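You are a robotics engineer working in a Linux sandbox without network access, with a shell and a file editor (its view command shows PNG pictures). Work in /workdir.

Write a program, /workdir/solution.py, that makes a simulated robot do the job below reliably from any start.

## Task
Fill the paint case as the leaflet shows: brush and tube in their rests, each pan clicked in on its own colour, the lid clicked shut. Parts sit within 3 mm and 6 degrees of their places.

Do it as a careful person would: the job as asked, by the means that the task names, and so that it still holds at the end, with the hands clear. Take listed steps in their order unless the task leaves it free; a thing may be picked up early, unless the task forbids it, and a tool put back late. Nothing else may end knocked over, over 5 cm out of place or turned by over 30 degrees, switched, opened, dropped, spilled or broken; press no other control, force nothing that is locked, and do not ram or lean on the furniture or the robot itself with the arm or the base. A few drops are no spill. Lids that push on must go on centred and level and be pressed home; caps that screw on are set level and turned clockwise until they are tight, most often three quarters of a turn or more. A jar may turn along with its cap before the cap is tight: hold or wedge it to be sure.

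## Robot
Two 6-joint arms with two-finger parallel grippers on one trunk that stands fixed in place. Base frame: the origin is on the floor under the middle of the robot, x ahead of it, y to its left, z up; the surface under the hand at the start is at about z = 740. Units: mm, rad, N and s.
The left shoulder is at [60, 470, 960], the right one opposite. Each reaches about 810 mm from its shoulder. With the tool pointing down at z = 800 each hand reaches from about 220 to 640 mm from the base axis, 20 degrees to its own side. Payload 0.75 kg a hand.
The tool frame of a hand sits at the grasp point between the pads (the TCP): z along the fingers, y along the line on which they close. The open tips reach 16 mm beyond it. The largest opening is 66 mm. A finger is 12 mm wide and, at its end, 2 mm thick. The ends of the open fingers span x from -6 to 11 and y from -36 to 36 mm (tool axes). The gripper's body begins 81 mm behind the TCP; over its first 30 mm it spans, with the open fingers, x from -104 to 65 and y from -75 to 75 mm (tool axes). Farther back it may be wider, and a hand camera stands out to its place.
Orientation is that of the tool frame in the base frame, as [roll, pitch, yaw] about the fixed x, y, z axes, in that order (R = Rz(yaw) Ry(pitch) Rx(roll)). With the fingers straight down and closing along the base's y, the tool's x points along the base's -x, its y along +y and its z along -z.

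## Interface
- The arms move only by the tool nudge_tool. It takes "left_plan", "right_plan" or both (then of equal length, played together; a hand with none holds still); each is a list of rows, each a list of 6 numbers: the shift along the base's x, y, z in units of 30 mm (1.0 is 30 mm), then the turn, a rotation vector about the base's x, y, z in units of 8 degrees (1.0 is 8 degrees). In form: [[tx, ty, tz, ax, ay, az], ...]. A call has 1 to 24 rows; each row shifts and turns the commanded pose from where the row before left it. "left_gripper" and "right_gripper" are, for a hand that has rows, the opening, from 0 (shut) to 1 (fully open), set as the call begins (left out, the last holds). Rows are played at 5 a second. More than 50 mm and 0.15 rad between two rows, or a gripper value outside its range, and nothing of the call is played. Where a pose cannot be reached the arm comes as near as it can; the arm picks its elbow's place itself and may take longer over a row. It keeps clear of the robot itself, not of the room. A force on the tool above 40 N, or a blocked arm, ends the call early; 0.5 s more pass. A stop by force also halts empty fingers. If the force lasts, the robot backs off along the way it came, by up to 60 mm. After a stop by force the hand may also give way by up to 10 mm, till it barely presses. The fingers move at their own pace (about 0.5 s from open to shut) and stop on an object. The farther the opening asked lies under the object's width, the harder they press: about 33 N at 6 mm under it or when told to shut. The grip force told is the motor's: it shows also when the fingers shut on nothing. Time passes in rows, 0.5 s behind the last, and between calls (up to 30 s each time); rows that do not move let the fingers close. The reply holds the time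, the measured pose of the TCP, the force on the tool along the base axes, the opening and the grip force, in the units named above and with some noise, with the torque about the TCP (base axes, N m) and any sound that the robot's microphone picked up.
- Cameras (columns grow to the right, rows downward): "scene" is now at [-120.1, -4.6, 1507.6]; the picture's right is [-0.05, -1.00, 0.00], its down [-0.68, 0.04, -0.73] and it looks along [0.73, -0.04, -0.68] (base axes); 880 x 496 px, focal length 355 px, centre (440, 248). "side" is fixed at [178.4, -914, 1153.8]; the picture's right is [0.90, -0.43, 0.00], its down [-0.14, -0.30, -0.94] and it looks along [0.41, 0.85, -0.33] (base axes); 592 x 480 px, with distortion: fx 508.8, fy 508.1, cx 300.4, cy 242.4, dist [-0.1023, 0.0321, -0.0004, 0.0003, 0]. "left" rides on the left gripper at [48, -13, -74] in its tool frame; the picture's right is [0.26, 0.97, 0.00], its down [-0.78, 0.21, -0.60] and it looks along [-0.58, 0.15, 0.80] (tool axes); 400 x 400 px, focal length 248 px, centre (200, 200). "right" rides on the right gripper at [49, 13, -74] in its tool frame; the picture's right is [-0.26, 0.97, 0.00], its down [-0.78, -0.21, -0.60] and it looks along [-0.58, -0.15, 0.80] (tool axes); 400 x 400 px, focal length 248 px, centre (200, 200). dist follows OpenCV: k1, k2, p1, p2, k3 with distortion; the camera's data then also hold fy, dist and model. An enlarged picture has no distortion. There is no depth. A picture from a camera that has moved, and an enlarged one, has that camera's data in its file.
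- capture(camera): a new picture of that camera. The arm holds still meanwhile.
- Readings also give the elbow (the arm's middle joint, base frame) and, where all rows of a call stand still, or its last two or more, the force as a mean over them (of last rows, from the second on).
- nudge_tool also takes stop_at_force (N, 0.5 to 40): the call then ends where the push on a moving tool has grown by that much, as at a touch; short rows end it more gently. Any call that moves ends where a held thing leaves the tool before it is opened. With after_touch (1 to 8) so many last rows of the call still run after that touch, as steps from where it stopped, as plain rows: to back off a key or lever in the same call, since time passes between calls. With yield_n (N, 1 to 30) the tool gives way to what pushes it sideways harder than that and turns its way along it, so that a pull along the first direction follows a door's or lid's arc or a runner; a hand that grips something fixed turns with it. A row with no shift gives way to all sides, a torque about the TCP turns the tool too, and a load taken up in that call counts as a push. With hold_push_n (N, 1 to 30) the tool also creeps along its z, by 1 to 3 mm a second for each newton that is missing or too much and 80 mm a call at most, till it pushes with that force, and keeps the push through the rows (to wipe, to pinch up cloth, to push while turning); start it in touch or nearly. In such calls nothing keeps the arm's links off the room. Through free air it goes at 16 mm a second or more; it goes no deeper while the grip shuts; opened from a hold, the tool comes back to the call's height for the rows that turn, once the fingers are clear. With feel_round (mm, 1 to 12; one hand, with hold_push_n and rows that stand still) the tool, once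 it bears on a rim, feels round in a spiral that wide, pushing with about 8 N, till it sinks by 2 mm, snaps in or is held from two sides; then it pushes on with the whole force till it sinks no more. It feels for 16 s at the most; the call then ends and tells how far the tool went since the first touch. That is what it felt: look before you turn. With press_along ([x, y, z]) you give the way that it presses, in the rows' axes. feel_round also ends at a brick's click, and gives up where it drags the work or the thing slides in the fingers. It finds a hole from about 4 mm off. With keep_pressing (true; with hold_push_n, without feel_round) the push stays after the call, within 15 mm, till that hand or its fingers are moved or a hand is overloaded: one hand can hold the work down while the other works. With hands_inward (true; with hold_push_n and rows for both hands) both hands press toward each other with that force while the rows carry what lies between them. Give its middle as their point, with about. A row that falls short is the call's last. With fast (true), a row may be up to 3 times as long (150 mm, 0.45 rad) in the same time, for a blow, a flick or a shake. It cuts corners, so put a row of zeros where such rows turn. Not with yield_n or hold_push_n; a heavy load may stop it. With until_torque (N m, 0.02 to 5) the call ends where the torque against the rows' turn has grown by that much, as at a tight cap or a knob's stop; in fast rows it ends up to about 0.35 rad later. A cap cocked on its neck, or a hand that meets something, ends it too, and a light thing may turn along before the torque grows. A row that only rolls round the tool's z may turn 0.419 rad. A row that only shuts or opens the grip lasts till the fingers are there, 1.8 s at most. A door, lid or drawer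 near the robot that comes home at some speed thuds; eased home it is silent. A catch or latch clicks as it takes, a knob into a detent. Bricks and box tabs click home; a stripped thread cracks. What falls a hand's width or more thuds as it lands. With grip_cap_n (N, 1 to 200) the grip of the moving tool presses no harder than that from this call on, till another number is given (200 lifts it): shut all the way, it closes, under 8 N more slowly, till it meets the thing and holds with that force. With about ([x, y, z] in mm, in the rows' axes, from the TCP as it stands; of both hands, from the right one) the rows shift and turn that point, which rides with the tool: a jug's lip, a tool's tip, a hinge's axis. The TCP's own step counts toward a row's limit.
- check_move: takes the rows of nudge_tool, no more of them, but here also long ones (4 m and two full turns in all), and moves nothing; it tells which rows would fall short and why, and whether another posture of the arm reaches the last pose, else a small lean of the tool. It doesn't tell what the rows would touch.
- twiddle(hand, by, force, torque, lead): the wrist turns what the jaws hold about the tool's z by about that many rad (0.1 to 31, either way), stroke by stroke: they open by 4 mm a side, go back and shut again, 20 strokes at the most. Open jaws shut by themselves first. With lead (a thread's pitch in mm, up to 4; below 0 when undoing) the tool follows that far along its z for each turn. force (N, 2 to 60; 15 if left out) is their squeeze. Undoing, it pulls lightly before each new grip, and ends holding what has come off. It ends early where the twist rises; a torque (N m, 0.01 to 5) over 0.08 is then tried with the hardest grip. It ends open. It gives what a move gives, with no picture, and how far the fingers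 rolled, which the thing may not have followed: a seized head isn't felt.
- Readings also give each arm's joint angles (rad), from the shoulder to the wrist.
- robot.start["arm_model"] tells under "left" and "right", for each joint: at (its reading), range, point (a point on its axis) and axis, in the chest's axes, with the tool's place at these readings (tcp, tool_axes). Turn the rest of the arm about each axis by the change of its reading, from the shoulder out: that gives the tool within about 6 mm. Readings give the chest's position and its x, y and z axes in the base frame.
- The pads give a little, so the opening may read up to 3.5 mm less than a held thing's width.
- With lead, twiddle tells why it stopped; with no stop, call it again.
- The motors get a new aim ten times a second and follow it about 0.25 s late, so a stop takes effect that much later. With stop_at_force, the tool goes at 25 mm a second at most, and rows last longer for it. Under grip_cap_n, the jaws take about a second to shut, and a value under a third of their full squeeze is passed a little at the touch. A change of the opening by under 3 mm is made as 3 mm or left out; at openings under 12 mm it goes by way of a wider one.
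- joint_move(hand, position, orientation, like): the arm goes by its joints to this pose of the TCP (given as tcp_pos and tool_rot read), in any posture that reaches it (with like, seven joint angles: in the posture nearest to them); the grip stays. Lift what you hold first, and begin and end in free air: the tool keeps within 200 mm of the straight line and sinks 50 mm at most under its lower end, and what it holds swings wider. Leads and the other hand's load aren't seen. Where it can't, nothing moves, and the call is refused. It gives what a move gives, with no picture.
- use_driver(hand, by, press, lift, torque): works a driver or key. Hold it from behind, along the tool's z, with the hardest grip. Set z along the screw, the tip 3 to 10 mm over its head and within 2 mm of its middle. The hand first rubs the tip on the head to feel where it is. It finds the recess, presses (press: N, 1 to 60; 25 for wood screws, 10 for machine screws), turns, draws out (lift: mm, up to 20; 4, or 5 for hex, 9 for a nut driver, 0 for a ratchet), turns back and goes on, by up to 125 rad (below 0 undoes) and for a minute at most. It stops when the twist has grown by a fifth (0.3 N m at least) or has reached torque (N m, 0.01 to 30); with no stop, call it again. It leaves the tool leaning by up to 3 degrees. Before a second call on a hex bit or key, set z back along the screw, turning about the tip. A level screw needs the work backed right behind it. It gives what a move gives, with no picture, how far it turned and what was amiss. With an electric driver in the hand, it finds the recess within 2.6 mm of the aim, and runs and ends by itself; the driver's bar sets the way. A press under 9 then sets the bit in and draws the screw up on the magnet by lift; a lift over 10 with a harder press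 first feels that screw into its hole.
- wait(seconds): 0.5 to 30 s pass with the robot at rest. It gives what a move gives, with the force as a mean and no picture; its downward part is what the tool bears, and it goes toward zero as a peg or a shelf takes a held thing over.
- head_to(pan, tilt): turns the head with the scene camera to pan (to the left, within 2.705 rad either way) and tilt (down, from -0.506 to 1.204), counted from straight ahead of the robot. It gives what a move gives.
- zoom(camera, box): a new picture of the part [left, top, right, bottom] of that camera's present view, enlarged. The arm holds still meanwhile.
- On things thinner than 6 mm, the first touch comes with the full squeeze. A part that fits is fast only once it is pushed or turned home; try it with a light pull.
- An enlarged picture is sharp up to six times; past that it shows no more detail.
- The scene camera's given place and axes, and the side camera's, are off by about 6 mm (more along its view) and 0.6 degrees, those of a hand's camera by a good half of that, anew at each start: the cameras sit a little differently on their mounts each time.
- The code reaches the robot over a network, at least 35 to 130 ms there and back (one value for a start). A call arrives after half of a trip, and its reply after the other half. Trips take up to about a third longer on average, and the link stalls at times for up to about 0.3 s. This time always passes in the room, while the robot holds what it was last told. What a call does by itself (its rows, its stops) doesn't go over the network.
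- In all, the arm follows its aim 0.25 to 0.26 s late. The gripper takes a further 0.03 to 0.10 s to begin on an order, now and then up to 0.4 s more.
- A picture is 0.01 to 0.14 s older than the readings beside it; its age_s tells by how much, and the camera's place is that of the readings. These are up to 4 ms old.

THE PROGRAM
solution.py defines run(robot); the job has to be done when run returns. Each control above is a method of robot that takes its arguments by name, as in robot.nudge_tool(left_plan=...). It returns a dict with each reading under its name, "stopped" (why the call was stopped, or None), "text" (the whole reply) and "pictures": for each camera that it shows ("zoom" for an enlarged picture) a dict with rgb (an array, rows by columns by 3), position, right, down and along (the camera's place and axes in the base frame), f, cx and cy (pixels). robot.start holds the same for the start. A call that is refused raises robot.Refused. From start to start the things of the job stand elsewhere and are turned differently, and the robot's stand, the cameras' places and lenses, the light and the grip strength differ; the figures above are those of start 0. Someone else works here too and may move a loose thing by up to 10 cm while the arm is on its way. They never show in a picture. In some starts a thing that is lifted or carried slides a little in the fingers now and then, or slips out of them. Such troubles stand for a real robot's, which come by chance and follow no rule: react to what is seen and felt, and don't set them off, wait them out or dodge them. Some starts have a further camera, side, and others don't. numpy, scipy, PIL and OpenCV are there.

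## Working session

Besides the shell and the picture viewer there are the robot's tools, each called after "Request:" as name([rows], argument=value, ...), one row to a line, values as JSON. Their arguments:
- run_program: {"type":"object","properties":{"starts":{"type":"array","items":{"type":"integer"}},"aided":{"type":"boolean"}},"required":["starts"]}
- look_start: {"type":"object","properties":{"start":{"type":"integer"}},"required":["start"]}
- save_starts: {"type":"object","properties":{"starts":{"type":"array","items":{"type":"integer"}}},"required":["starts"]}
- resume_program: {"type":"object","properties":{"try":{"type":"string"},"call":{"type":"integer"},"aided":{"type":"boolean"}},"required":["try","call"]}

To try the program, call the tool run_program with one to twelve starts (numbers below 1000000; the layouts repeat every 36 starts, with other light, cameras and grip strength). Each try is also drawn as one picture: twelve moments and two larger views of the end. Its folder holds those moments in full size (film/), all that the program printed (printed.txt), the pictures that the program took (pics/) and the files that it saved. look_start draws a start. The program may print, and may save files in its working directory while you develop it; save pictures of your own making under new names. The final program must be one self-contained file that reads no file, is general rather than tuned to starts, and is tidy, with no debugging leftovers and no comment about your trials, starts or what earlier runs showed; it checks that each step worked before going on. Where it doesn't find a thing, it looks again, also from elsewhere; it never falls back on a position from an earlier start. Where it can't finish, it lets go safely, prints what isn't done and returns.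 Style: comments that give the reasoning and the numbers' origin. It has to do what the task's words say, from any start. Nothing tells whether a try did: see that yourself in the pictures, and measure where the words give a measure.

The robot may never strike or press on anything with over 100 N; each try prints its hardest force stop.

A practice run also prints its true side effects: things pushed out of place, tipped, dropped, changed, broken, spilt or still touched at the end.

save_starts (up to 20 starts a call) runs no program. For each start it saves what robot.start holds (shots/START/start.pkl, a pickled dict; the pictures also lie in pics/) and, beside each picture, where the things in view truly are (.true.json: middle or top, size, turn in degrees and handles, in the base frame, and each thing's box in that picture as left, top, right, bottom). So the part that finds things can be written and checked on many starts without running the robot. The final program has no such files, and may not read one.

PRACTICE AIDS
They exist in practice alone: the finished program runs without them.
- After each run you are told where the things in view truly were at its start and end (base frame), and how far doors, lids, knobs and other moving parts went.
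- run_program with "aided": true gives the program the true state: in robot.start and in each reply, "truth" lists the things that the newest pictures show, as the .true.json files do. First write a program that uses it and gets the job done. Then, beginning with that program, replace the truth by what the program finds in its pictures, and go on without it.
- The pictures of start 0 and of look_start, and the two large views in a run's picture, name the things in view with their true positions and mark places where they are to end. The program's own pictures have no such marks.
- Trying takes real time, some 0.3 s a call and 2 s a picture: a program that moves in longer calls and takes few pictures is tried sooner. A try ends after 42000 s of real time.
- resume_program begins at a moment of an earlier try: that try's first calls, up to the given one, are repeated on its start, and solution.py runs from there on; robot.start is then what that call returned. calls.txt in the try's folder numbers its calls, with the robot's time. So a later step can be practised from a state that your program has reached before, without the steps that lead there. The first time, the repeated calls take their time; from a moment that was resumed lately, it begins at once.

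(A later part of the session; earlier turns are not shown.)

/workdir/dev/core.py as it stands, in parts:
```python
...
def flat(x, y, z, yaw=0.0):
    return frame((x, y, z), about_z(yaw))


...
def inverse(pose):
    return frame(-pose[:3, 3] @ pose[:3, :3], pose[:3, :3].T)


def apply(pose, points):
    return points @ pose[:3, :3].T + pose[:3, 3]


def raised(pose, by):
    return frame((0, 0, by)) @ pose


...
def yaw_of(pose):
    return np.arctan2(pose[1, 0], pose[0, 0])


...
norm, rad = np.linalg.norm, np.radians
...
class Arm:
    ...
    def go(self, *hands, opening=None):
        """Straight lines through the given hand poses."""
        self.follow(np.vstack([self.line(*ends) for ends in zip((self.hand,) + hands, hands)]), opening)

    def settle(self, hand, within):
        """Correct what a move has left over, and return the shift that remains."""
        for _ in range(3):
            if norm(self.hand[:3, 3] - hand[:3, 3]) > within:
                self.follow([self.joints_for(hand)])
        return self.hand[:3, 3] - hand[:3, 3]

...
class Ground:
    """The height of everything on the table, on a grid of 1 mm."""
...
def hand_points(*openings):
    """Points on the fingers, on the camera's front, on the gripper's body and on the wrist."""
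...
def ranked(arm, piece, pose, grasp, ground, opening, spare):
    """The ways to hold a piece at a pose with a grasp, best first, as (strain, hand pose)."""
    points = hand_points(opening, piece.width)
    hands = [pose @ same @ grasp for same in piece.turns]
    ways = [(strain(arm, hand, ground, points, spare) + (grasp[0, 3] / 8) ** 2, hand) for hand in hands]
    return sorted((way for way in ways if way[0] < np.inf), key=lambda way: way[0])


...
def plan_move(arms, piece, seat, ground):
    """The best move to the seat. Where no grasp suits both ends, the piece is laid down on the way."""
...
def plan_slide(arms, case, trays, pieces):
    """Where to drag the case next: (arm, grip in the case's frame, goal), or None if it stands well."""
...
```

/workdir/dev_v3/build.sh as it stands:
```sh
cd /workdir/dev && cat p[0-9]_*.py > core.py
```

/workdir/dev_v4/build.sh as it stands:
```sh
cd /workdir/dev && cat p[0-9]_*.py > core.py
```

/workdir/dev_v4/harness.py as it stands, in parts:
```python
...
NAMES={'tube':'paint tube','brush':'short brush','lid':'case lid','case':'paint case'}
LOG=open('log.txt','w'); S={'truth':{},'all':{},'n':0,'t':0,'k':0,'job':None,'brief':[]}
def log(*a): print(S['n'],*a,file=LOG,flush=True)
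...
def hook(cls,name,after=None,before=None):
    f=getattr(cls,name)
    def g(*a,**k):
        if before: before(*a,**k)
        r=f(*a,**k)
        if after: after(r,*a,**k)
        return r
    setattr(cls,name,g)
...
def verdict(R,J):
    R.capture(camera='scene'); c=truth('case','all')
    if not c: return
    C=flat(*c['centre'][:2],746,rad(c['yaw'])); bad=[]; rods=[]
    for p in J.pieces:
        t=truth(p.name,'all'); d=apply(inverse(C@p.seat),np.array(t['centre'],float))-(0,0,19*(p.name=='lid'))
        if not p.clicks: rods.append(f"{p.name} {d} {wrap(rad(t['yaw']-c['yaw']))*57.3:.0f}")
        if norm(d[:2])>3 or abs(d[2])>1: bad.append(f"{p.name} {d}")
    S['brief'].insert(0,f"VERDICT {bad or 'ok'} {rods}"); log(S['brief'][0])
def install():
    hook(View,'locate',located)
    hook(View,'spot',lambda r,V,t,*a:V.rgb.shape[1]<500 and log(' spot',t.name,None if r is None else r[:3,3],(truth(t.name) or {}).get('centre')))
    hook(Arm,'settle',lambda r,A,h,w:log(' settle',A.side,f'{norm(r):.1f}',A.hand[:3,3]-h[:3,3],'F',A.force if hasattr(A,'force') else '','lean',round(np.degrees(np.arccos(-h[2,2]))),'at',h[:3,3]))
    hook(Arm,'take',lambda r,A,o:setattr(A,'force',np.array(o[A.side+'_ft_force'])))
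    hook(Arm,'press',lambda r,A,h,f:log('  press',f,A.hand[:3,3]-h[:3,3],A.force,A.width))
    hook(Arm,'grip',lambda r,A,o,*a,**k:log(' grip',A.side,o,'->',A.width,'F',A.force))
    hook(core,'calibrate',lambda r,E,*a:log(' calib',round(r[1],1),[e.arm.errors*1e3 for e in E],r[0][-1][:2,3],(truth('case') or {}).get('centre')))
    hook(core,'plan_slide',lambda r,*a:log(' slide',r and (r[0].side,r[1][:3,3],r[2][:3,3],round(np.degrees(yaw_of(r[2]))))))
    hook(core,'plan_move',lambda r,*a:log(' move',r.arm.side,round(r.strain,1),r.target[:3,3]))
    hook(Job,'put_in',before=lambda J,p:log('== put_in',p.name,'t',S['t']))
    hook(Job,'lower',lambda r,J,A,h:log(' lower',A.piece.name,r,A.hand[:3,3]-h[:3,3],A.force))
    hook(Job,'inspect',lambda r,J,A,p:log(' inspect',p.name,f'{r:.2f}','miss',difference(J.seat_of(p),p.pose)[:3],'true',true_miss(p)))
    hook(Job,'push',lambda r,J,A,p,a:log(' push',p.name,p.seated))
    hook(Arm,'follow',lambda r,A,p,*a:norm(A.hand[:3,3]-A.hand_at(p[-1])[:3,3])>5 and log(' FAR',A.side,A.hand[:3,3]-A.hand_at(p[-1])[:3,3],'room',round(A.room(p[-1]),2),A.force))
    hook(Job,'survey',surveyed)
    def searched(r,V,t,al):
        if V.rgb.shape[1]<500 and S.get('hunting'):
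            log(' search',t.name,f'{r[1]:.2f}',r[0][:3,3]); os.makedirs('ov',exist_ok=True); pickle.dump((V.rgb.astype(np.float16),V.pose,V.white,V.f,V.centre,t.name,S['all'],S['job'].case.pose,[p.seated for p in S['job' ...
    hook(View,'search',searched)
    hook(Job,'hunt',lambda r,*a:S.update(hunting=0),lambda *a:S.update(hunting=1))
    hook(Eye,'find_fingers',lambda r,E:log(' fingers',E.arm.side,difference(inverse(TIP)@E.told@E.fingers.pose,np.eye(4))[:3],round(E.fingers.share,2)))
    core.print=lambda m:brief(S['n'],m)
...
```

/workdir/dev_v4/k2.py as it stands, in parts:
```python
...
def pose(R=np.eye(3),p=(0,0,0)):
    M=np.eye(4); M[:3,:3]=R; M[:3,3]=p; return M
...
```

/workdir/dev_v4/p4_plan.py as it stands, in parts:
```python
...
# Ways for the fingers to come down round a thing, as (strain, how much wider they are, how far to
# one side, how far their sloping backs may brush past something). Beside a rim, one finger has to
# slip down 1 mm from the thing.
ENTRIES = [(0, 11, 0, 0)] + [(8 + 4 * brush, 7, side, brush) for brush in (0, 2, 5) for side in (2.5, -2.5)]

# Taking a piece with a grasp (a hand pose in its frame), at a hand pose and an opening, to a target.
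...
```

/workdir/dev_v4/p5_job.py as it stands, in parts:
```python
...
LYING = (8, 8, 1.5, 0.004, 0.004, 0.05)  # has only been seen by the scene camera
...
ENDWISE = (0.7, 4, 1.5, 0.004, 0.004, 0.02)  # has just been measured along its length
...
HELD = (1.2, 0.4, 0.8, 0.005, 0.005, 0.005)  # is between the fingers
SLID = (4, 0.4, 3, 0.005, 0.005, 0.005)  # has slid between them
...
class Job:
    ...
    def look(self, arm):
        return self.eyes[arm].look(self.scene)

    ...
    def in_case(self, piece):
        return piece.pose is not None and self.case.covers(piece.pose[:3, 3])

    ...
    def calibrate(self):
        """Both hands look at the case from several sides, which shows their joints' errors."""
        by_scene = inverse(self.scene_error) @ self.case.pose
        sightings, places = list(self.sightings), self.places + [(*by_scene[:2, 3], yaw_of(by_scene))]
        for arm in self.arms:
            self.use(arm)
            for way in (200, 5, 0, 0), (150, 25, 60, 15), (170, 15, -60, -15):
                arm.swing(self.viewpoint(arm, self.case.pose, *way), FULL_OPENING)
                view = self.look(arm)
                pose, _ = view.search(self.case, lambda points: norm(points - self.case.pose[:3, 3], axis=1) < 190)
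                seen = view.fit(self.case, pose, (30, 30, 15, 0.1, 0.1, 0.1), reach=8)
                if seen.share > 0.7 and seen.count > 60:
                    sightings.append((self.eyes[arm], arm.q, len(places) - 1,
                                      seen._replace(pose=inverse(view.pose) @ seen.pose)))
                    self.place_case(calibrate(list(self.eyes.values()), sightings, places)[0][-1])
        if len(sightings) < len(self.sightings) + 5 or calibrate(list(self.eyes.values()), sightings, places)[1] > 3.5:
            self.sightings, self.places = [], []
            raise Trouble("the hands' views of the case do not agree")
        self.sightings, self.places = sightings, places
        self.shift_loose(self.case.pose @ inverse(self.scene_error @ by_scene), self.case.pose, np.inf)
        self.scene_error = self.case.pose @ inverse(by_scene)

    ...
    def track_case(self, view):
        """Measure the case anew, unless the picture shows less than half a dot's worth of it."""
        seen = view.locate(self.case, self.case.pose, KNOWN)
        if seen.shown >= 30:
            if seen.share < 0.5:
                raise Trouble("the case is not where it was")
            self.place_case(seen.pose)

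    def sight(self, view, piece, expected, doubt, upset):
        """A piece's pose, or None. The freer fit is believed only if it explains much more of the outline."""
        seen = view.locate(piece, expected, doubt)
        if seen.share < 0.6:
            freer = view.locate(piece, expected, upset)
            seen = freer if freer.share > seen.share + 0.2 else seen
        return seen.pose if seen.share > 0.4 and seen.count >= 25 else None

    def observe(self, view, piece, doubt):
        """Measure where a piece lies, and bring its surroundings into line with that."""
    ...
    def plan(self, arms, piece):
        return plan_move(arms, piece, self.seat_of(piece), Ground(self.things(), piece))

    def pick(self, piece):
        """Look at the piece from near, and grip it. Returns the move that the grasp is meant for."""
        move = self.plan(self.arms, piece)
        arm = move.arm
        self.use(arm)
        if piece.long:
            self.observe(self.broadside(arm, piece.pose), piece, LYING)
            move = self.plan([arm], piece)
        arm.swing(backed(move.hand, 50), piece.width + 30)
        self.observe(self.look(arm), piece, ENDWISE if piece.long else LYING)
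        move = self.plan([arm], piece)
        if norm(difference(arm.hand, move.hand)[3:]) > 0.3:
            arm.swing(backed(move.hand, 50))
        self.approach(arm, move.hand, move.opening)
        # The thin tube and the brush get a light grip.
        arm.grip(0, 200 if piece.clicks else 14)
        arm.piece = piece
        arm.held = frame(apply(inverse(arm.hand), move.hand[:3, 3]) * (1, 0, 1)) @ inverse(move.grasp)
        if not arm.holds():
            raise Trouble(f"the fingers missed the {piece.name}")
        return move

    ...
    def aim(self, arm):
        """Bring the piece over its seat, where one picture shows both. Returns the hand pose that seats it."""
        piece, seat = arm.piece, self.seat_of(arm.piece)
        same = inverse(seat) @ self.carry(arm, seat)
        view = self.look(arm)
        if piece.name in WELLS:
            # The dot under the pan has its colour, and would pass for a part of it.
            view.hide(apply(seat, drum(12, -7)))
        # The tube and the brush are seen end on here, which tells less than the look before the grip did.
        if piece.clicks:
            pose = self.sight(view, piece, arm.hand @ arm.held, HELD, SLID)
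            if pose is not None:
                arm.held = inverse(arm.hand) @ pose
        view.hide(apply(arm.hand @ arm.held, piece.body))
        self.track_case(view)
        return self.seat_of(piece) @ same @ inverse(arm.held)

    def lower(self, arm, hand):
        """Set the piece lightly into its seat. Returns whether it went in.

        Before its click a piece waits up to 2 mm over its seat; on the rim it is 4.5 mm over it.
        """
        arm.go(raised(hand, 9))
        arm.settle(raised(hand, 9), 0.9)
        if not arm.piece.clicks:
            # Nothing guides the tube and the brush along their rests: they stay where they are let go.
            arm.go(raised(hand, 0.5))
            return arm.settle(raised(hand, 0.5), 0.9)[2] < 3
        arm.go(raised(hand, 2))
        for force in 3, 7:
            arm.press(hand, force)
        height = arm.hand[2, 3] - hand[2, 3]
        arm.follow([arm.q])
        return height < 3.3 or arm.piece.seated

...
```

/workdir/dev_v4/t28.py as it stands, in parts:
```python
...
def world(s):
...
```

```bash
cd /workdir; python - <<'E'
p='dev/harness.py'; s=open(p).read()
s=s.replace("""    hook(Job,'survey',surveyed)
""","""    def fb(A,p,*a): S['q0']=A.q.copy(); S['hd']=np.sign(p[-1]-(p[-2] if len(p)>1 else A.q))
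    hook(Arm,'follow',lambda r,A,p,*a:print(S['n'],A.side,len(p),*np.round(p[-1],4),*np.round((p[-1]-S['q0'])*1e3,1),*np.round((A.q-p[-1])*1e3,1),*S['hd'],int(A.held is not None),*np.round(A.trim*1e3,1) if hasattr(A,'trim') else [],file=JL,flush=True),fb)
    hook(Job,'survey',surveyed)
""")
s=s.replace("LOG=open('log.txt','w');","LOG=open('log.txt','w'); JL=open('joints.txt','w');")
s=s.replace("if norm(d[:2])>3 or abs(d[2])>1: bad","if norm(d[:2])>3 or abs(d[2])>(1 if p.name!='lid' else .6): bad")
open(p,'w').write(s)

p='dev/p4_plan.py'; s=open(p).read()
s=s.replace("points = hand_points(opening, piece.width)","points = hand_points(opening, min(opening, piece.width))")
open(p,'w').write(s)
E
sh dev/build.sh; cat > dev/t43.py <<'E'
from t28 import *
import core
arms,P,case,trays=world(16); P=[p for p in P if p.pose is not None]
for k in range(4):
    r=plan_slide(arms,case,trays,P)
    if r is None: break
    case.pose=r[2]
tube=P[0]; T=trays[0]; print(apply(inverse(T.pose),tube.pose[:3,3]), np.degrees(yaw_of(inverse(T.pose)@tube.pose)))
T0=T.pose.copy(); loc=apply(inverse(T.pose),tube.pose[:3,3])
for sh in -2,0,1,2,3,4,5,6:
    T.pose=T0@flat(-sh,0,0) if abs(loc[0])>abs(loc[1]) else T0@flat(0,-np.sign(loc[1])*sh,0)
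    try: m=plan_move(arms,tube,case.pose@tube.seat,Ground(P+trays+[case],tube)); print(sh,round(m.strain,1),m.opening,m.grasp[:3,3],(inverse(tube.pose)@m.hand)[:3,3],(inverse(tube.pose)@m.hand)[:3,2])
    except Trouble as e: print(sh,e)
E
cd dev; python t43.py; grep -n "tube" ../runs/024_start52/log.txt | head -20 | cut -c1-250
```

```text
[  87.  -125.5    7. ] -1.0
-2 37.4 21 [ 0.7 -0.  -4.2] [ 0.7  2.5 -4.2] [ 0.2 -0.  -1. ]
0 42.8 21 [ 0.6  0.  -4.3] [ 0.6  1.7 -4.7] [ 0.1 -0.2 -1. ]
1 42.8 21 [ 0.6  0.  -4.3] [ 0.6  1.7 -4.7] [ 0.1 -0.2 -1. ]
2 there is no way to take the tube
3 there is no way to take the tube
4 there is no way to take the tube
5 there is no way to take the tube
6 17.9 21 [ 0.7 -0.  -4.2] [ 0.7 -2.9 -3.9] [ 0.2 -0.1 -1. ]
1:6 == survey {'tray': [553, -264], 'tube': [637, 220], 'brush': [657, 396], 'red': [458, 331], 'yellow': [519, 423], 'orange': [600, -190], 'blue': [452, -173], 'purple': [525, 315], 'pink': [524, 366], 'green': [585, 423], 'teal': [454, 423], 'brow
2:6    off {'tube': 6, 'brush': 7, 'red': 5, 'yellow': 5, 'orange': 11, 'blue': 10, 'purple': 6, 'pink': 5, 'green': 5, 'teal': 5, 'brown': 10, 'grey': 11, 'white': 6, 'black': 6, 'lid': 12, 'case': 8}
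27:52 == survey {'tray': [541, -260], 'tube': [635, 223], 'brush': [658, 398], 'red': [458, 337], 'yellow': [521, 428], 'orange': [590, -187], 'blue': [442, -167], 'purple': [525, 319], 'pink': [525, 371], 'green': [587, 427], 'teal': [456, 429], 'br
28:52    off {'tube': 3, 'brush': 8, 'red': 6, 'yellow': 7, 'orange': 4, 'blue': 3, 'purple': 5, 'pink': 6, 'green': 7, 'teal': 7, 'brown': 3, 'grey': 4, 'white': 4, 'black': 5, 'lid': 5, 'case': 3}
36:66 == put_in tube t 128.6
37:66 ## 66 Setback: there is no way to take the tube.
39:72 == survey {'tray': [544, -261], 'tube': [636, 222], 'brush': [659, 397], 'red': [459, 335], 'yellow': [523, 427], 'orange': [592, -188], 'blue': [445, -168], 'purple': [527, 318], 'pink': [526, 369], 'green': [588, 426], 'teal': [457, 428], 'br
40:72    off {'tube': 5, 'brush': 9, 'red': 7, 'yellow': 8, 'orange': 5, 'blue': 2, 'purple': 7, 'pink': 7, 'green': 8, 'teal': 8, 'brown': 3, 'grey': 5, 'white': 6, 'black': 6, 'lid': 5, 'case': 1}
42:72 == put_in tube t 140.4
43:72 ## 72 Setback: there is no way to take the tube.
44:74 == survey {'tray': [544, -261], 'tube': [636, 222], 'brush': [659, 397], 'red': [459, 335], 'yellow': [523, 427], 'orange': [592, -188], 'blue': [445, -168], 'purple': [527, 318], 'pink': [526, 369], 'green': [588, 426], 'teal': [458, 428], 'br
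45:74    off {'tube': 5, 'brush': 9, 'red': 7, 'yellow': 8, 'orange': 5, 'blue': 2, 'purple': 7, 'pink': 7, 'green': 8, 'teal': 8, 'brown': 3, 'grey': 5, 'white': 5, 'black': 6, 'lid': 5, 'case': 1}
47:74 == put_in tube t 140.4
48:74 ## 74 Setback: there is no way to take the tube.
49:76 == survey {'tray': [544, -261], 'tube': [636, 222], 'brush': [659, 397], 'red': [459, 335], 'yellow': [523, 427], 'orange': [592, -188], 'blue': [445, -168], 'purple': [527, 318], 'pink': [526, 369], 'green': [588, 426], 'teal': [458, 428], 'br
50:76    off {'tube': 5, 'brush': 9, 'red': 7, 'yellow': 8, 'orange': 5, 'blue': 2, 'purple': 7, 'pink': 7, 'green': 8, 'teal': 8, 'brown': 3, 'grey': 5, 'white': 6, 'black': 6, 'lid': 5, 'case': 1}
52:76 == put_in tube t 140.4
53:76 ## 76 Setback: there is no way to take the tube.
54:78 == survey {'tray': [544, -261], 'tube': [636, 222], 'brush': [659, 397], 'red': [459, 335], 'yellow': [523, 427], 'orange': [592, -188], 'blue': [445, -168], 'purple': [527, 318], 'pink': [526, 369], 'green': [588, 426], 'teal': [458, 428], 'br
55:78    off {'tube': 5, 'brush': 9, 'red': 7, 'yellow': 8, 'orange': 5, 'blue': 2, 'purple': 7, 'pink': 7, 'green': 8, 'teal': 8, 'brown': 3, 'grey': 5, 'white': 6, 'black': 6, 'lid': 5, 'case': 1}
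```

```bash
cd /workdir; python - <<'E'
p='dev/p4_plan.py'; s=open(p).read()
s=s.replace('''# one side, how far their sloping backs may brush past something). Beside a rim, one finger has to
# slip down 1 mm from the thing.
ENTRIES = [(0, 11, 0, 0)] + [(8 + 4 * brush, 7, side, brush) for brush in (0, 2, 5) for side in (2.5, -2.5)]''',
'''# one side, how far their sloping backs may brush past something). Beside a rim, one finger has to
# slip down close to the thing, and wedges it away from the rim if there is no gap.
ENTRIES = [(0, 11, 0, 0)] + [(8 + 4 * brush, 7, side * (2.5 + brush / 6), brush)
                             for brush in (0, 2, 5, 9) for side in (1, -1)]''')
open(p,'w').write(s)
p='dev/p5_job.py'; s=open(p).read()
s=s.replace('''        # The tube and the brush are seen end on here, which tells less than the look before the grip did.
        if piece.clicks:
            pose = self.sight(view, piece, arm.hand @ arm.held, HELD, SLID)
            if pose is not None:
                arm.held = inverse(arm.hand) @ pose
''','''        # A long piece is seen end on here, which tells less than the look before the grip did.
        if not piece.long:
            pose = self.sight(view, piece, arm.hand @ arm.held, HELD, SLID)
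            if pose is not None:
                arm.held = inverse(arm.hand) @ pose
''')
open(p,'w').write(s)
E
sh dev/build.sh; cd dev; python t43.py; grep -n -A70 "put_in lid" ../runs/024_start12/log.txt | cut -c1-200 | head -90
```

```text
[  87.  -125.5    7. ] -1.0
-2 33.7 21 [ 0.7 -0.  -4.2] [ 0.7  3.3 -4.2] [ 0.2 -0.  -1. ]
0 38.7 21 [ 0.7 -0.  -4.2] [ 0.7  3.3 -4.2] [ 0.2 -0.  -1. ]
1 38.7 21 [ 0.7 -0.  -4.2] [ 0.7  3.3 -4.2] [ 0.2 -0.  -1. ]
2 49.7 21 [ 0.7 -0.  -4.2] [ 0.7  4.  -4.2] [ 0.2 -0.  -1. ]
3 49.7 21 [ 0.7 -0.  -4.2] [ 0.7  4.  -4.2] [ 0.2 -0.  -1. ]
4 52.7 21 [ 0.7 -0.  -4.2] [ 0.7  3.6 -4.5] [ 0.2 -0.1 -1. ]
5 52.7 21 [ 0.7 -0.  -4.2] [ 0.7  3.6 -4.5] [ 0.2 -0.1 -1. ]
6 17.9 21 [ 0.7 -0.  -4.2] [ 0.7 -2.9 -3.9] [ 0.2 -0.1 -1. ]
375:470 == put_in lid t 816.8
376-470  move right 0.0 [325.8  30.5 747.5]
377-474  locate lid LYING share 0.99 n 125 moved [-1.5  2.6  1.9] [-0.  -0.  -0.4] at [ 563.2 -414.9  746. ] -178.6 true ([559.0, -413.0, 762.0], 2.0, 0)
378-474  move right 0.0 [325.8  30.5 747.5]
379-476  locate lid ENDWISE share 0.98 n 130 moved [-0.9 -1.  -1.2] [ 0.2 -0.1 -0.1] at [ 564.  -413.8  744.8] -178.7 true ([559.0, -413.0, 762.0], 2.0, 0)
380-476  move right 0.0 [325.8  30.5 747.5]
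381-477  settle right 0.5 [ 0.  -0.4 -0.3] F [-0.8  0.1 -0.1] lean 0 at [ 564.1 -413.7  787.3]
382-481  settle right 0.8 [ 0.2 -0.7 -0.2] F [ 2.3 -0.2 -0.8] lean 0 at [ 564.1 -413.7  771.3]
383-482  grip right 0 -> 13.3 F [-0.1 -0.1 -0.2]
384-485  locate lid HELD share 0.77 n 99 moved [ 1.1 -0.7 -3.2] [-0.   0.2  0.1] at [327.8  29.7 777.8] 94.0 true ([322.0, 30.0, 799.0], 95.0, 1)
385-485  locate case KNOWN share 0.76 n 156 moved [ 1.   1.4 -0.5] [ 0.  -0.   0.3] at [327.2  29.6 747.1] -85.4 true ([322.0, 31.0, 747.0], -85.0, 0)
386-489  settle right 1.5 [ 0.2 -0.  -1.4] F [ 4.   6.1 -2.2] lean 0 at [326.8  28.7 785.7]
387-491   press 3 [ 1.  -1.1 -0.5] [3.4 5.  8.2] 13.3
388-492   press 7 [ 1.  -1.2 -0.5] [1.2 1.4 7.6] 13.3
389-493  lower lid True [ 1.  -1.1 -0.4] [-0.3  0.6 -0.3]
390-494  grip right 20 -> 20.3 F [-0.7 -0.7 -0.9]
391-497  locate lid KNOWN share 0.80 n 101 moved [2.9 0.4 0.1] [-0.1  0.  -0.4] at [327.9  26.7 748.7] -85.9 true ([322.0, 28.0, 768.0], 96.0, 1)
392-497  locate case KNOWN share 0.70 n 202 moved [-0.9  0.2 -0.1] [-0.1 -0.2 -0.3] at [327.4  30.5 746.9] -85.7 true ([322.0, 31.0, 747.0], -85.0, 0)
393-497  inspect lid 1.28 miss [3.8 0.2 1.7] true (array([ 3. , -0.3,  3. ]), 1)
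394:497 == put_in lid t 868.5
395-497  move right 8.2 [327.4  30.5 746.9]
396-499  locate lid LYING share 0.79 n 101 moved [-0.2  0.1  0.1] [-0.1  0.   0. ] at [327.9  26.9 748.8] -85.8 true ([322.0, 28.0, 768.0], 96.0, 1)
397-499  locate case KNOWN share 0.73 n 209 moved [-0.4  0.3 -0.2] [ 0. -0.  0.] at [327.6  30.9 746.7] -85.7 true ([322.0, 31.0, 747.0], -85.0, 0)
398-499  move right 10.5 [327.6  30.9 746.7]
399-502  locate lid ENDWISE share 0.87 n 109 moved [-1.5 -0.6 -0.4] [ 0.  -0.1  0.7] at [327.2  28.4 748.4] -85.1 true ([322.0, 28.0, 768.0], 96.0, 1)
400-502  locate case KNOWN share 0.82 n 195 moved [ 1.5 -0.6  0.1] [0.1 0.1 0.4] at [327.1  29.4 746.9] -85.3 true ([322.0, 31.0, 747.0], -85.0, 0)
401-502  move right 8.2 [327.1  29.4 746.9]
402-504  settle right 1.1 [-0.1  0.6 -1. ] F [ 0.6 -0.1 -0.8] lean 8 at [327.7  27.1 791.4]
403-507  settle right 0.9 [ 0.8 -0.5 -0. ] F [ 0.2 -0.2 -2.3] lean 8 at [327.4  29.2 775.5]
404-508  grip right 0 -> 13.3 F [-1.7 -3.3  0.3]
405-510  locate lid HELD share 0.74 n 89 moved [ 1.5 -1.  -2.5] [ 0.2 -0.  -0.1] at [327.7  29.3 779.3] 94.7 true ([323.0, 28.0, 801.0], 95.0, 1)
406-510  locate case KNOWN share 0.83 n 159 moved [-0.2 -0.5 -0.4] [0.1 0.1 0.1] at [326.7  29.5 746.5] -85.1 true ([322.0, 31.0, 747.0], -85.0, 0)
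407-513  settle right 0.5 [-0.  -0.1 -0.5] F [-0.8 -0.7 -1.9] lean 8 at [325.9  27.3 785.4]
408-515   press 3 [ 0.4 -1.9  0.4] [-1.4 -2.5  1.5] 13.3
409-516   press 7 [ 0.8 -2.4  0. ] [-0.1 -2.2  8.9] 13.3
410-517  lower lid True [ 1.  -3.   0.1] [ 2.6  3.2 -2. ]
411-518  grip right 20 -> 20.3 F [-0.1  0.  -1.1]
412-522  locate lid KNOWN share 0.79 n 100 moved [ 7.1  1.2 -0.1] [-0.1  0.  -0.7] at [328.4  22.5 747.9] -85.9 true ([323.0, 24.0, 767.0], 96.0, 1)
413-522  locate case KNOWN share 0.70 n 203 moved [-1.2  0.9  0.1] [-0.1 -0.2 -0.6] at [327.5  30.8 746.6] -85.7 true ([322.0, 31.0, 747.0], -85.0, 0)
414-522  inspect lid 2.78 miss [8.3 0.3 1.2] true (array([7.1, 0.4, 2. ]), 1)
415:522 == put_in lid t 908.0
416-522  move right 4.8 [327.5  30.8 746.6]
417-524  locate lid LYING share 0.78 n 100 moved [-0.3 -0.   0.3] [-0.1  0.  -0. ] at [328.4  22.8 748.2] -85.9 true ([323.0, 24.0, 767.0], 96.0, 1)
418-524  locate case KNOWN share 0.68 n 193 moved [-0.2  0.1  0.2] [-0. -0. -0.] at [327.6  31.  746.7] -85.7 true ([322.0, 31.0, 747.0], -85.0, 0)
419-524  move right 5.6 [327.6  31.  746.7]
420-527  locate lid ENDWISE share 0.84 n 106 moved [-1.6 -0.3 -0.4] [ 0.1 -0.1  0.7] at [328.   24.4 747.7] -85.2 true ([323.0, 24.0, 767.0], 96.0, 1)
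421-527  locate case KNOWN share 0.80 n 197 moved [ 1.5 -0.3  0.4] [0.1 0.1 0.4] at [327.4  29.5 747.2] -85.3 true ([322.0, 31.0, 747.0], -85.0, 0)
422-527  move right 3.1 [327.4  29.5 747.2]
423-529  settle right 0.6 [ 0.1  0.4 -0.4] F [ 1.8  2.2 -0.3] lean 8 at [328.3  23.  790.8]
424-531  settle right 1.0 [0.8 0.2 0.5] F [ 0.4  1.6 -0.5] lean 8 at [328.   25.1 774.9]
425-532  grip right 0 -> 13.3 F [-1.  -1.2  0.3]
426-534  locate lid HELD share 0.67 n 82 moved [ 1.6 -1.  -2.5] [ 0.1 -0.1 -0.2] at [327.5  29.2 781.1] 94.4 true ([322.0, 28.0, 803.0], 95.0, 1)
427-534  locate case KNOWN share 0.83 n 160 moved [ 0.1 -0.5 -0.3] [ 0.1  0.  -0. ] at [326.9  29.4 746.8] -85.3 true ([322.0, 31.0, 747.0], -85.0, 0)
428-538  settle right 0.5 [0.4 0.2 0.3] F [ 1.6  2.9 -0.9] lean 8 at [326.   28.7 786.1]
429-540   press 3 [-0.2 -1.3  1.4] [2.1 2.3 1. ] 13.3
430-541   press 7 [ 0.4 -1.9 -0. ] [-1.6 -3.8  7.5] 13.3
431-542  lower lid True [ 0.4 -2.  -0. ] [ 0.2  1.  -1.5]
432-543  grip right 20 -> 20.3 F [-0.3  0.4  0.7]
433-547  locate lid KNOWN share 0.79 n 100 moved [ 6.1  1.1 -0.1] [-0.1  0.  -0.6] at [328.5  23.4 748.3] -86.0 true ([323.0, 25.0, 767.0], 95.0, 1)
434-547  locate case KNOWN share 0.70 n 202 moved [-1.2  0.7 -0.1] [-0.  -0.1 -0.4] at [327.5  30.6 746.8] -85.8 true ([322.0, 31.0, 747.0], -85.0, 0)
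435-547  inspect lid 2.44 miss [7.3 0.4 1.5] true (array([6.1, 0.5, 2. ]), 1)
436:547 == put_in lid t 947.3
437-547  move right 5.3 [327.5  30.6 746.8]
438-549  locate lid LYING share 0.79 n 101 moved [ 0.   0.2 -0.2] [-0.1  0.   0. ] at [328.7  23.4 748.1] -85.9 true ([323.0, 25.0, 767.0], 95.0, 1)
439-549  locate case KNOWN share 0.70 n 199 moved [ 0.1  0.5 -0.4] [-0.3  0.2  0.2] at [328.   30.6 746.4] -85.6 true ([322.0, 31.0, 747.0], -85.0, 0)
440-549  move right 7.2 [328.   30.6 746.4]
441-552  locate lid ENDWISE share 0.84 n 105 moved [-1.6 -0.5  0.2] [ 0.  -0.1  0.7] at [328.   24.9 748.3] -85.2 true ([323.0, 25.0, 767.0], 95.0, 1)
442-552  locate case KNOWN share 0.80 n 194 moved [ 0.8 -0.6  0.4] [ 0.1 -0.   0.2] at [327.5  29.7 746.7] -85.4 true ([322.0, 31.0, 747.0], -85.0, 0)
443-552  move right 7.3 [327.5  29.7 746.7]
444-556  settle right 1.0 [0.9 0.1 0.5] F [ 2.4  4.7 -0.9] lean 8 at [328.3  23.6 791.4]
445-557  settle right 0.9 [-0.3 -0.8 -0.4] F [-0.3 -1.4 -0.8] lean 8 at [328.1  25.7 775.5]
446-558  grip right 0 -> 13.3 F [-1.  -0.6  1.3]
447-560  locate lid HELD share 0.72 n 87 moved [ 1.9 -0.8 -2.3] [-0.  -0.1 -0.2] at [327.9  30.6 781. ] 94.1 true ([323.0, 29.0, 802.0], 95.0, 1)
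448-560  locate case KNOWN share 0.87 n 169 moved [ 0.3 -0.6 -0.2] [0.1 0.  0.1] at [326.9  29.3 746.6] -85.3 true ([322.0, 31.0, 747.0], -85.0, 0)
449-564  settle right 2.0 [-0.3 -0.6 -1.8] F [-0.7  0.4 -2. ] lean 8 at [326.4  27.3 784.9]
450-566   press 3 [ 1.1 -1.   0.1] [-0.4 -3.2  1.2] 13.3
451-567   press 7 [ 1.3 -1.7 -0.6] [ 0.  -2.2 10.7] 13.3
452-568  lower lid True [ 1.9 -1.2  0.3] [ 2.2  2.1 -0.6]
453-569  grip right 20 -> 20.3 F [ 0.1  1.9 -0.6]
454-573  locate lid KNOWN share 0.80 n 102 moved [ 4.9  1.2 -0.2] [-0.   0.  -0.9] at [328.5  24.5 747.9] -86.2 true ([323.0, 26.0, 767.0], 95.0, 1)
455-573  locate case KNOWN share 0.71 n 205 moved [-1.3  0.7 -0.2] [ 0.  -0.1 -0.5] at [327.5  30.7 746.4] -85.8 true ([322.0, 31.0, 747.0], -85.0, 0)
456-573  inspect lid 2.09 miss [6.2 0.6 1.5] true (array([5.1, 0.6, 2. ]), 1)
457:573 == put_in lid t 988.0
458-573  move right 6.2 [327.5  30.7 746.4]
459-575  locate lid LYING share 0.79 n 102 moved [-0.1 -0.4  0.4] [-0.1  0.   0. ] at [328.2  24.6 748.3] -86.2 true ([323.0, 26.0, 767.0], 95.0, 1)
460-575  locate case KNOWN share 0.70 n 198 moved [ 0.1 -0.2  0.3] [-0.1  0.   0.1] at [327.2  30.6 746.7] -85.7 true ([322.0, 31.0, 747.0], -85.0, 0)
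461-575  move right 6.9 [327.2  30.6 746.7]
462-578  locate lid ENDWISE share 0.87 n 111 moved [-1.  -0.3 -0.5] [ 0.  -0.   0.8] at [327.8  25.5 747.8] -85.4 true ([323.0, 26.0, 767.0], 95.0, 1)
463-578  locate case KNOWN share 0.82 n 198 moved [ 1.2 -0.3 -0.1] [0.1 0.1 0.3] at [327.1  29.4 746.7] -85.4 true ([322.0, 31.0, 747.0], -85.0, 0)
464-578  move right 5.0 [327.1  29.4 746.7]
```

```bash
cd /workdir/runs/024_start12/ov; python - <<'E'
import cv2,numpy as np
ims=[cv2.imread(f) for f in ['499_lid_LYING.jpg','502_lid_ENDWISE.jpg','510_lid_HELD.jpg']]
cv2.imwrite('/workdir/pics/a.png',np.hstack([cv2.resize(i[100:700,150:650],None,fx=1,fy=1) for i in ims]))
E
grep -h "locate lid" /workdir/runs/024_*/log.txt | grep -v 'start12' | awk '{$1="";print}' | cut -c1-110 | sort -k3,3 -s | head -70
```

```text
 locate lid ENDWISE share 1.00 n 140 moved [-0.3 -0.7 -1.1] [ 0.2 -0. 0. ] at [ 544.3 -364.8 745.2] -179.8 tru
 locate lid ENDWISE share 0.98 n 130 moved [-0.9 -1. -1.2] [ 0.2 -0.1 -0.1] at [ 564. -413.8 744.8] -178.7 tru
 locate lid ENDWISE share 0.87 n 109 moved [-1.5 -0.6 -0.4] [ 0. -0.1 0.7] at [327.2 28.4 748.4] -85.1 true ([
 locate lid ENDWISE share 0.84 n 106 moved [-1.6 -0.3 -0.4] [ 0.1 -0.1 0.7] at [328. 24.4 747.7] -85.2 true ([
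 locate lid ENDWISE share 0.84 n 105 moved [-1.6 -0.5 0.2] [ 0. -0.1 0.7] at [328. 24.9 748.3] -85.2 true ([32
 locate lid ENDWISE share 0.87 n 111 moved [-1. -0.3 -0.5] [ 0. -0. 0.8] at [327.8 25.5 747.8] -85.4 true ([32
 locate lid ENDWISE share 0.86 n 109 moved [-2. -0.3 -0. ] [ 0.1 -0.1 0.7] at [326. 28.2 748.1] -85.2 true ([3
 locate lid ENDWISE share 0.85 n 111 moved [-2.2 -1.2 1.3] [ 0.1 -0.1 0.8] at [320.4 25.3 748.8] -86.0 true ([
 locate lid ENDWISE share 0.96 n 131 moved [-1.2 -1.7 -2.5] [ 0.3 -0.1 0.1] at [ 545.2 -415.5 743.1] -179.8 tr
 locate lid ENDWISE share 1.00 n 130 moved [ 0.3 -0.1 -0.2] [0.2 0. 0. ] at [ 544.3 -416.5 746.4] 179.8 true (
 locate lid ENDWISE share 0.99 n 141 moved [-1.2 0.5 0.6] [ 0.2 -0. 0.1] at [ 554.4 -477.7 746.5] -179.8 true 
 locate lid ENDWISE share 1.00 n 135 moved [ 0.5 -0.1 -0.3] [0.1 0.1 0.2] at [ 543.9 -401.6 743.7] 179.5 true 
 locate lid ENDWISE share 1.00 n 130 moved [-0.9 -0.2 0.1] [ 0.1 -0.1 -0.2] at [ 518.9 -432.7 744.8] 179.1 tru
 locate lid ENDWISE share 1.00 n 139 moved [ 0.6 0.5 -0.6] [0.2 0.1 0. ] at [ 551.7 -461.6 744.5] -179.4 true 
 locate lid FALLEN share 0.71 n 89 moved [ 3.7 -9. -3.4] [-14.3 -5.3 0.5] at [385.9 7.1 745.6] -146.0 true ([3
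 locate lid FALLEN share 0.74 n 89 moved [-1.8 -0.4 -5. ] [ 0.3 2.5 -0.8] at [393.1 2.8 743.7] -158.4 true ([3
 locate lid FALLEN share 0.57 n 71 moved [ 0.1 1.2 -6.3] [ 1.5 -0.1 0.2] at [386.2 7.5 742.9] -165.9 true ([38
 locate lid HELD share 0.61 n 83 moved [ 0.6 -0.7 -3.2] [ 0.1 0.1 -0.1] at [394.1 0.7 775.4] 32.6 true ([393.0
 locate lid HELD share 0.77 n 99 moved [ 1.1 -0.7 -3.2] [-0. 0.2 0.1] at [327.8 29.7 777.8] 94.0 true ([322.0,
 locate lid HELD share 0.74 n 89 moved [ 1.5 -1. -2.5] [ 0.2 -0. -0.1] at [327.7 29.3 779.3] 94.7 true ([323.0
 locate lid HELD share 0.67 n 82 moved [ 1.6 -1. -2.5] [ 0.1 -0.1 -0.2] at [327.5 29.2 781.1] 94.4 true ([322.
 locate lid HELD share 0.72 n 87 moved [ 1.9 -0.8 -2.3] [-0. -0.1 -0.2] at [327.9 30.6 781. ] 94.1 true ([323.
 locate lid HELD share 0.68 n 84 moved [ 0.8 -1. -3. ] [ 0.2 -0. -0.3] at [326.7 29.9 781.2] 94.2 true ([321.0
 locate lid HELD share 0.67 n 82 moved [ 2.1 -1. -2.7] [ 0.2 -0.1 -0.2] at [324.9 30.3 779.1] 94.5 true ([320.
 locate lid HELD share 0.72 n 93 moved [-1.4 -1.2 -2.2] [ 0.3 -0.2 0.1] at [323.7 29.1 779.8] 94.3 true ([318.
 locate lid HELD share 0.61 n 69 moved [ 0.8 -0.9 -3.8] [ 0.2 -0. 0.1] at [382.4 -10.1 772. ] 16.8 true ([382.
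 locate lid HELD share 0.66 n 82 moved [ 1.3 -0.8 -3.1] [0.1 0.2 0.2] at [392.5 -0.6 773.5] 22.4 true ([390.0,
 locate lid HELD share 0.69 n 99 moved [ 0.5 -0.6 -3.5] [0.2 0.3 0.1] at [375.7 -7. 773. ] -12.8 true ([371.0,
 locate lid HELD share 0.62 n 77 moved [ 0.5 -0.5 -2.5] [ 0.1 -0. 0. ] at [385.7 7.9 778. ] 13.6 true ([386.0,
 locate lid HELD share 0.76 n 90 moved [ 1.4 -0.6 -0.7] [ 0.1 -0.1 0.1] at [331.2 -52.6 779.5] 71.7 true ([334
 locate lid HELD share 0.85 n 98 moved [ 0.9 -0.3 -0.8] [-0.2 0.2 -0. ] at [372.8 -9.4 777.5] -11.8 true ([369
 locate lid KNOWN share 0.60 n 80 moved [1.1 1. 0.6] [-0. -0. -0.] at [393.6 0. 749.6] -147.2 true ([393.0, 0.
 locate lid KNOWN share 0.80 n 101 moved [2.9 0.4 0.1] [-0.1 0. -0.4] at [327.9 26.7 748.7] -85.9 true ([322.0
 locate lid KNOWN share 0.79 n 100 moved [ 7.1 1.2 -0.1] [-0.1 0. -0.7] at [328.4 22.5 747.9] -85.9 true ([323
 locate lid KNOWN share 0.79 n 100 moved [ 6.1 1.1 -0.1] [-0.1 0. -0.6] at [328.5 23.4 748.3] -86.0 true ([323
 locate lid KNOWN share 0.80 n 102 moved [ 4.9 1.2 -0.2] [-0. 0. -0.9] at [328.5 24.5 747.9] -86.2 true ([323.
 locate lid KNOWN share 0.79 n 100 moved [ 2.4 1.4 -0.8] [-0.1 0. -0.5] at [326.8 26.6 747.4] -85.8 true ([321
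 locate lid KNOWN share 0.78 n 100 moved [ 4.8 -3.8 -0.7] [ 0. 0. -1.3] at [321.5 23.5 747.5] -86.8 true ([316
 locate lid KNOWN share 0.79 n 99 moved [ 0.1 -0.8 -1.3] [-0. 0. -0.5] at [324.4 28.6 746.7] -86.0 true ([319.
 locate lid KNOWN share 0.63 n 83 moved [-0.1 -3.5 -1.1] [ 0. -0. 1.2] at [381.7 -10.6 747.1] 17.7 true ([381.
 locate lid KNOWN share 0.57 n 69 moved [-0.3 0.4 -2.1] [-0. -0. 0.] at [392. 1.5 746.6] -157.6 true ([390.0, 
 locate lid KNOWN share 0.72 n 100 moved [0.6 0.3 1.5] [-0. 0. 0.2] at [374.2 -6.3 750. ] 167.0 true ([371.0, 
 locate lid KNOWN share 0.55 n 71 moved [1.6 2.4 1.5] [ 0. 0. -0.1] at [385. 5.9 750.6] -166.2 true ([387.0, 6
 locate lid KNOWN share 0.76 n 96 moved [ 1.6 -0.5 -0.3] [-0. 0. 0.2] at [329.3 -55.9 748.2] -108.0 true ([333
 locate lid KNOWN share 0.61 n 80 moved [-0.6 -0.6 -0.8] [-0.1 0. -0.7] at [372.4 -9.2 747.6] -12.2 true ([370
 locate lid LYING share 0.99 n 132 moved [0.2 1.3 2.3] [-0. -0. -0.] at [ 544. -365.5 746.3] -179.8 true ([545
 locate lid LYING share 0.99 n 125 moved [-1.5 2.6 1.9] [-0. -0. -0.4] at [ 563.2 -414.9 746. ] -178.6 true ([
 locate lid LYING share 0.79 n 101 moved [-0.2 0.1 0.1] [-0.1 0. 0. ] at [327.9 26.9 748.8] -85.8 true ([322.0
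 locate lid LYING share 0.78 n 100 moved [-0.3 -0. 0.3] [-0.1 0. -0. ] at [328.4 22.8 748.2] -85.9 true ([323.
 locate lid LYING share 0.79 n 101 moved [ 0. 0.2 -0.2] [-0.1 0. 0. ] at [328.7 23.4 748.1] -85.9 true ([323.0
 locate lid LYING share 0.79 n 102 moved [-0.1 -0.4 0.4] [-0.1 0. 0. ] at [328.2 24.6 748.3] -86.2 true ([323.
 locate lid LYING share 0.79 n 101 moved [ 0.4 -0.3 0.7] [-0.1 -0. -0.1] at [326.5 26.2 748.2] -85.9 true ([32
 locate lid LYING share 0.79 n 101 moved [ 0.3 0.2 -0. ] [ 0. 0. -0.1] at [321.7 23.2 747.5] -86.9 true ([316.
 locate lid LYING share 0.99 n 129 moved [-0.5 -0. 1.6] [-0.1 0. -0.2] at [ 544. -417.2 745.6] -179.9 true ([5
 locate lid LYING share 0.98 n 121 moved [ 0.5 -0.2 2.5] [-0. -0. -0.4] at [ 544.5 -416.6 746.6] 179.8 true ([
 locate lid LYING share 0.98 n 136 moved [ 3.9 -0.6 1.5] [-0. 0. -0.5] at [ 553.2 -477.2 745.9] -179.9 true ([
 locate lid LYING share 0.98 n 126 moved [-1.6 -1.1 0.1] [-0. -0. -0.5] at [ 544.4 -401.8 744. ] 179.3 true ([
 locate lid LYING share 0.97 n 124 moved [1.2 0.8 0.7] [-0. 0. 0.1] at [ 518.1 -433. 744.7] 179.3 true ([523.0
 locate lid LYING share 0.98 n 129 moved [-3.1 -1.6 1.1] [ 0. -0. -0.] at [ 552.3 -461. 745.1] -179.5 true ([5
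```

View /workdir/pics/a.png

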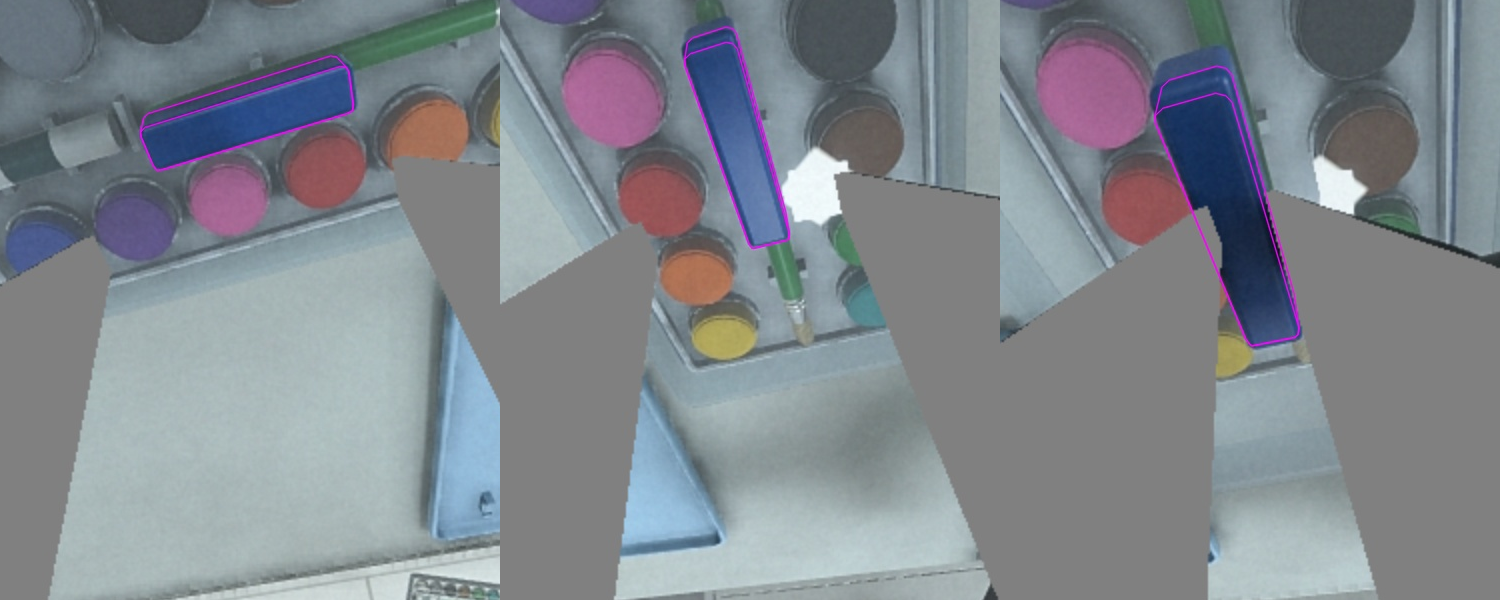

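```bash
cd /workdir; python - <<'E'
p='dev/p5_job.py'; s=open(p).read()
s=s.replace('''        self.observe(self.look(arm), piece, ENDWISE if piece.long else LYING)
        move = self.plan([arm], piece)
''','''        if piece.long and self.in_case(piece):
            # Its place in the case is known now, and the case shows better from here than the piece.
            self.track_case(self.look(arm))
        else:
            self.observe(self.look(arm), piece, ENDWISE if piece.long else LYING)
        move = self.plan([arm], piece)
''')
s=s.replace('''        if not arm.piece.clicks:
            # Nothing guides the tube and the brush along their rests: they stay where they are let go.
            arm.go(raised(hand, 0.5))
            return arm.settle(raised(hand, 0.5), 0.9)[2] < 3
''','''        if arm.piece.long:
            # Little guides a long piece, and a press would draw it aside: it is let go just over its place.
            over = raised(hand, 0.5 + arm.piece.clicks)
            arm.go(over)
            return arm.settle(over, 0.9)[2] < 3
''')
s=s.replace('''        if len(sightings) < len(self.sightings) + 5 or calibrate(list(self.eyes.values()), sightings, places)[1] > 3.5:
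''','''        # Good views agree within twice their doubt; where that fails again and again, less has to do.
        if (len(sightings) < len(self.sightings) + 5
                or calibrate(list(self.eyes.values()), sightings, places)[1] > 2 + self.setbacks / 2):
''')
open(p,'w').write(s)
E
sh dev/build.sh; grep -h " calib " runs/02[34]*/log.txt | awk '{print $3}' | sort -n | uniq -c | tail -15
```

```text
     32 0.8
     10 0.9
     12 1.0
     11 1.1
     17 1.2
      5 1.3
      3 1.4
      3 1.6
      2 2.2
      1 2.4
      2 2.5
      1 2.7
      1 4.4
      1 4.7
      4 4.9
```

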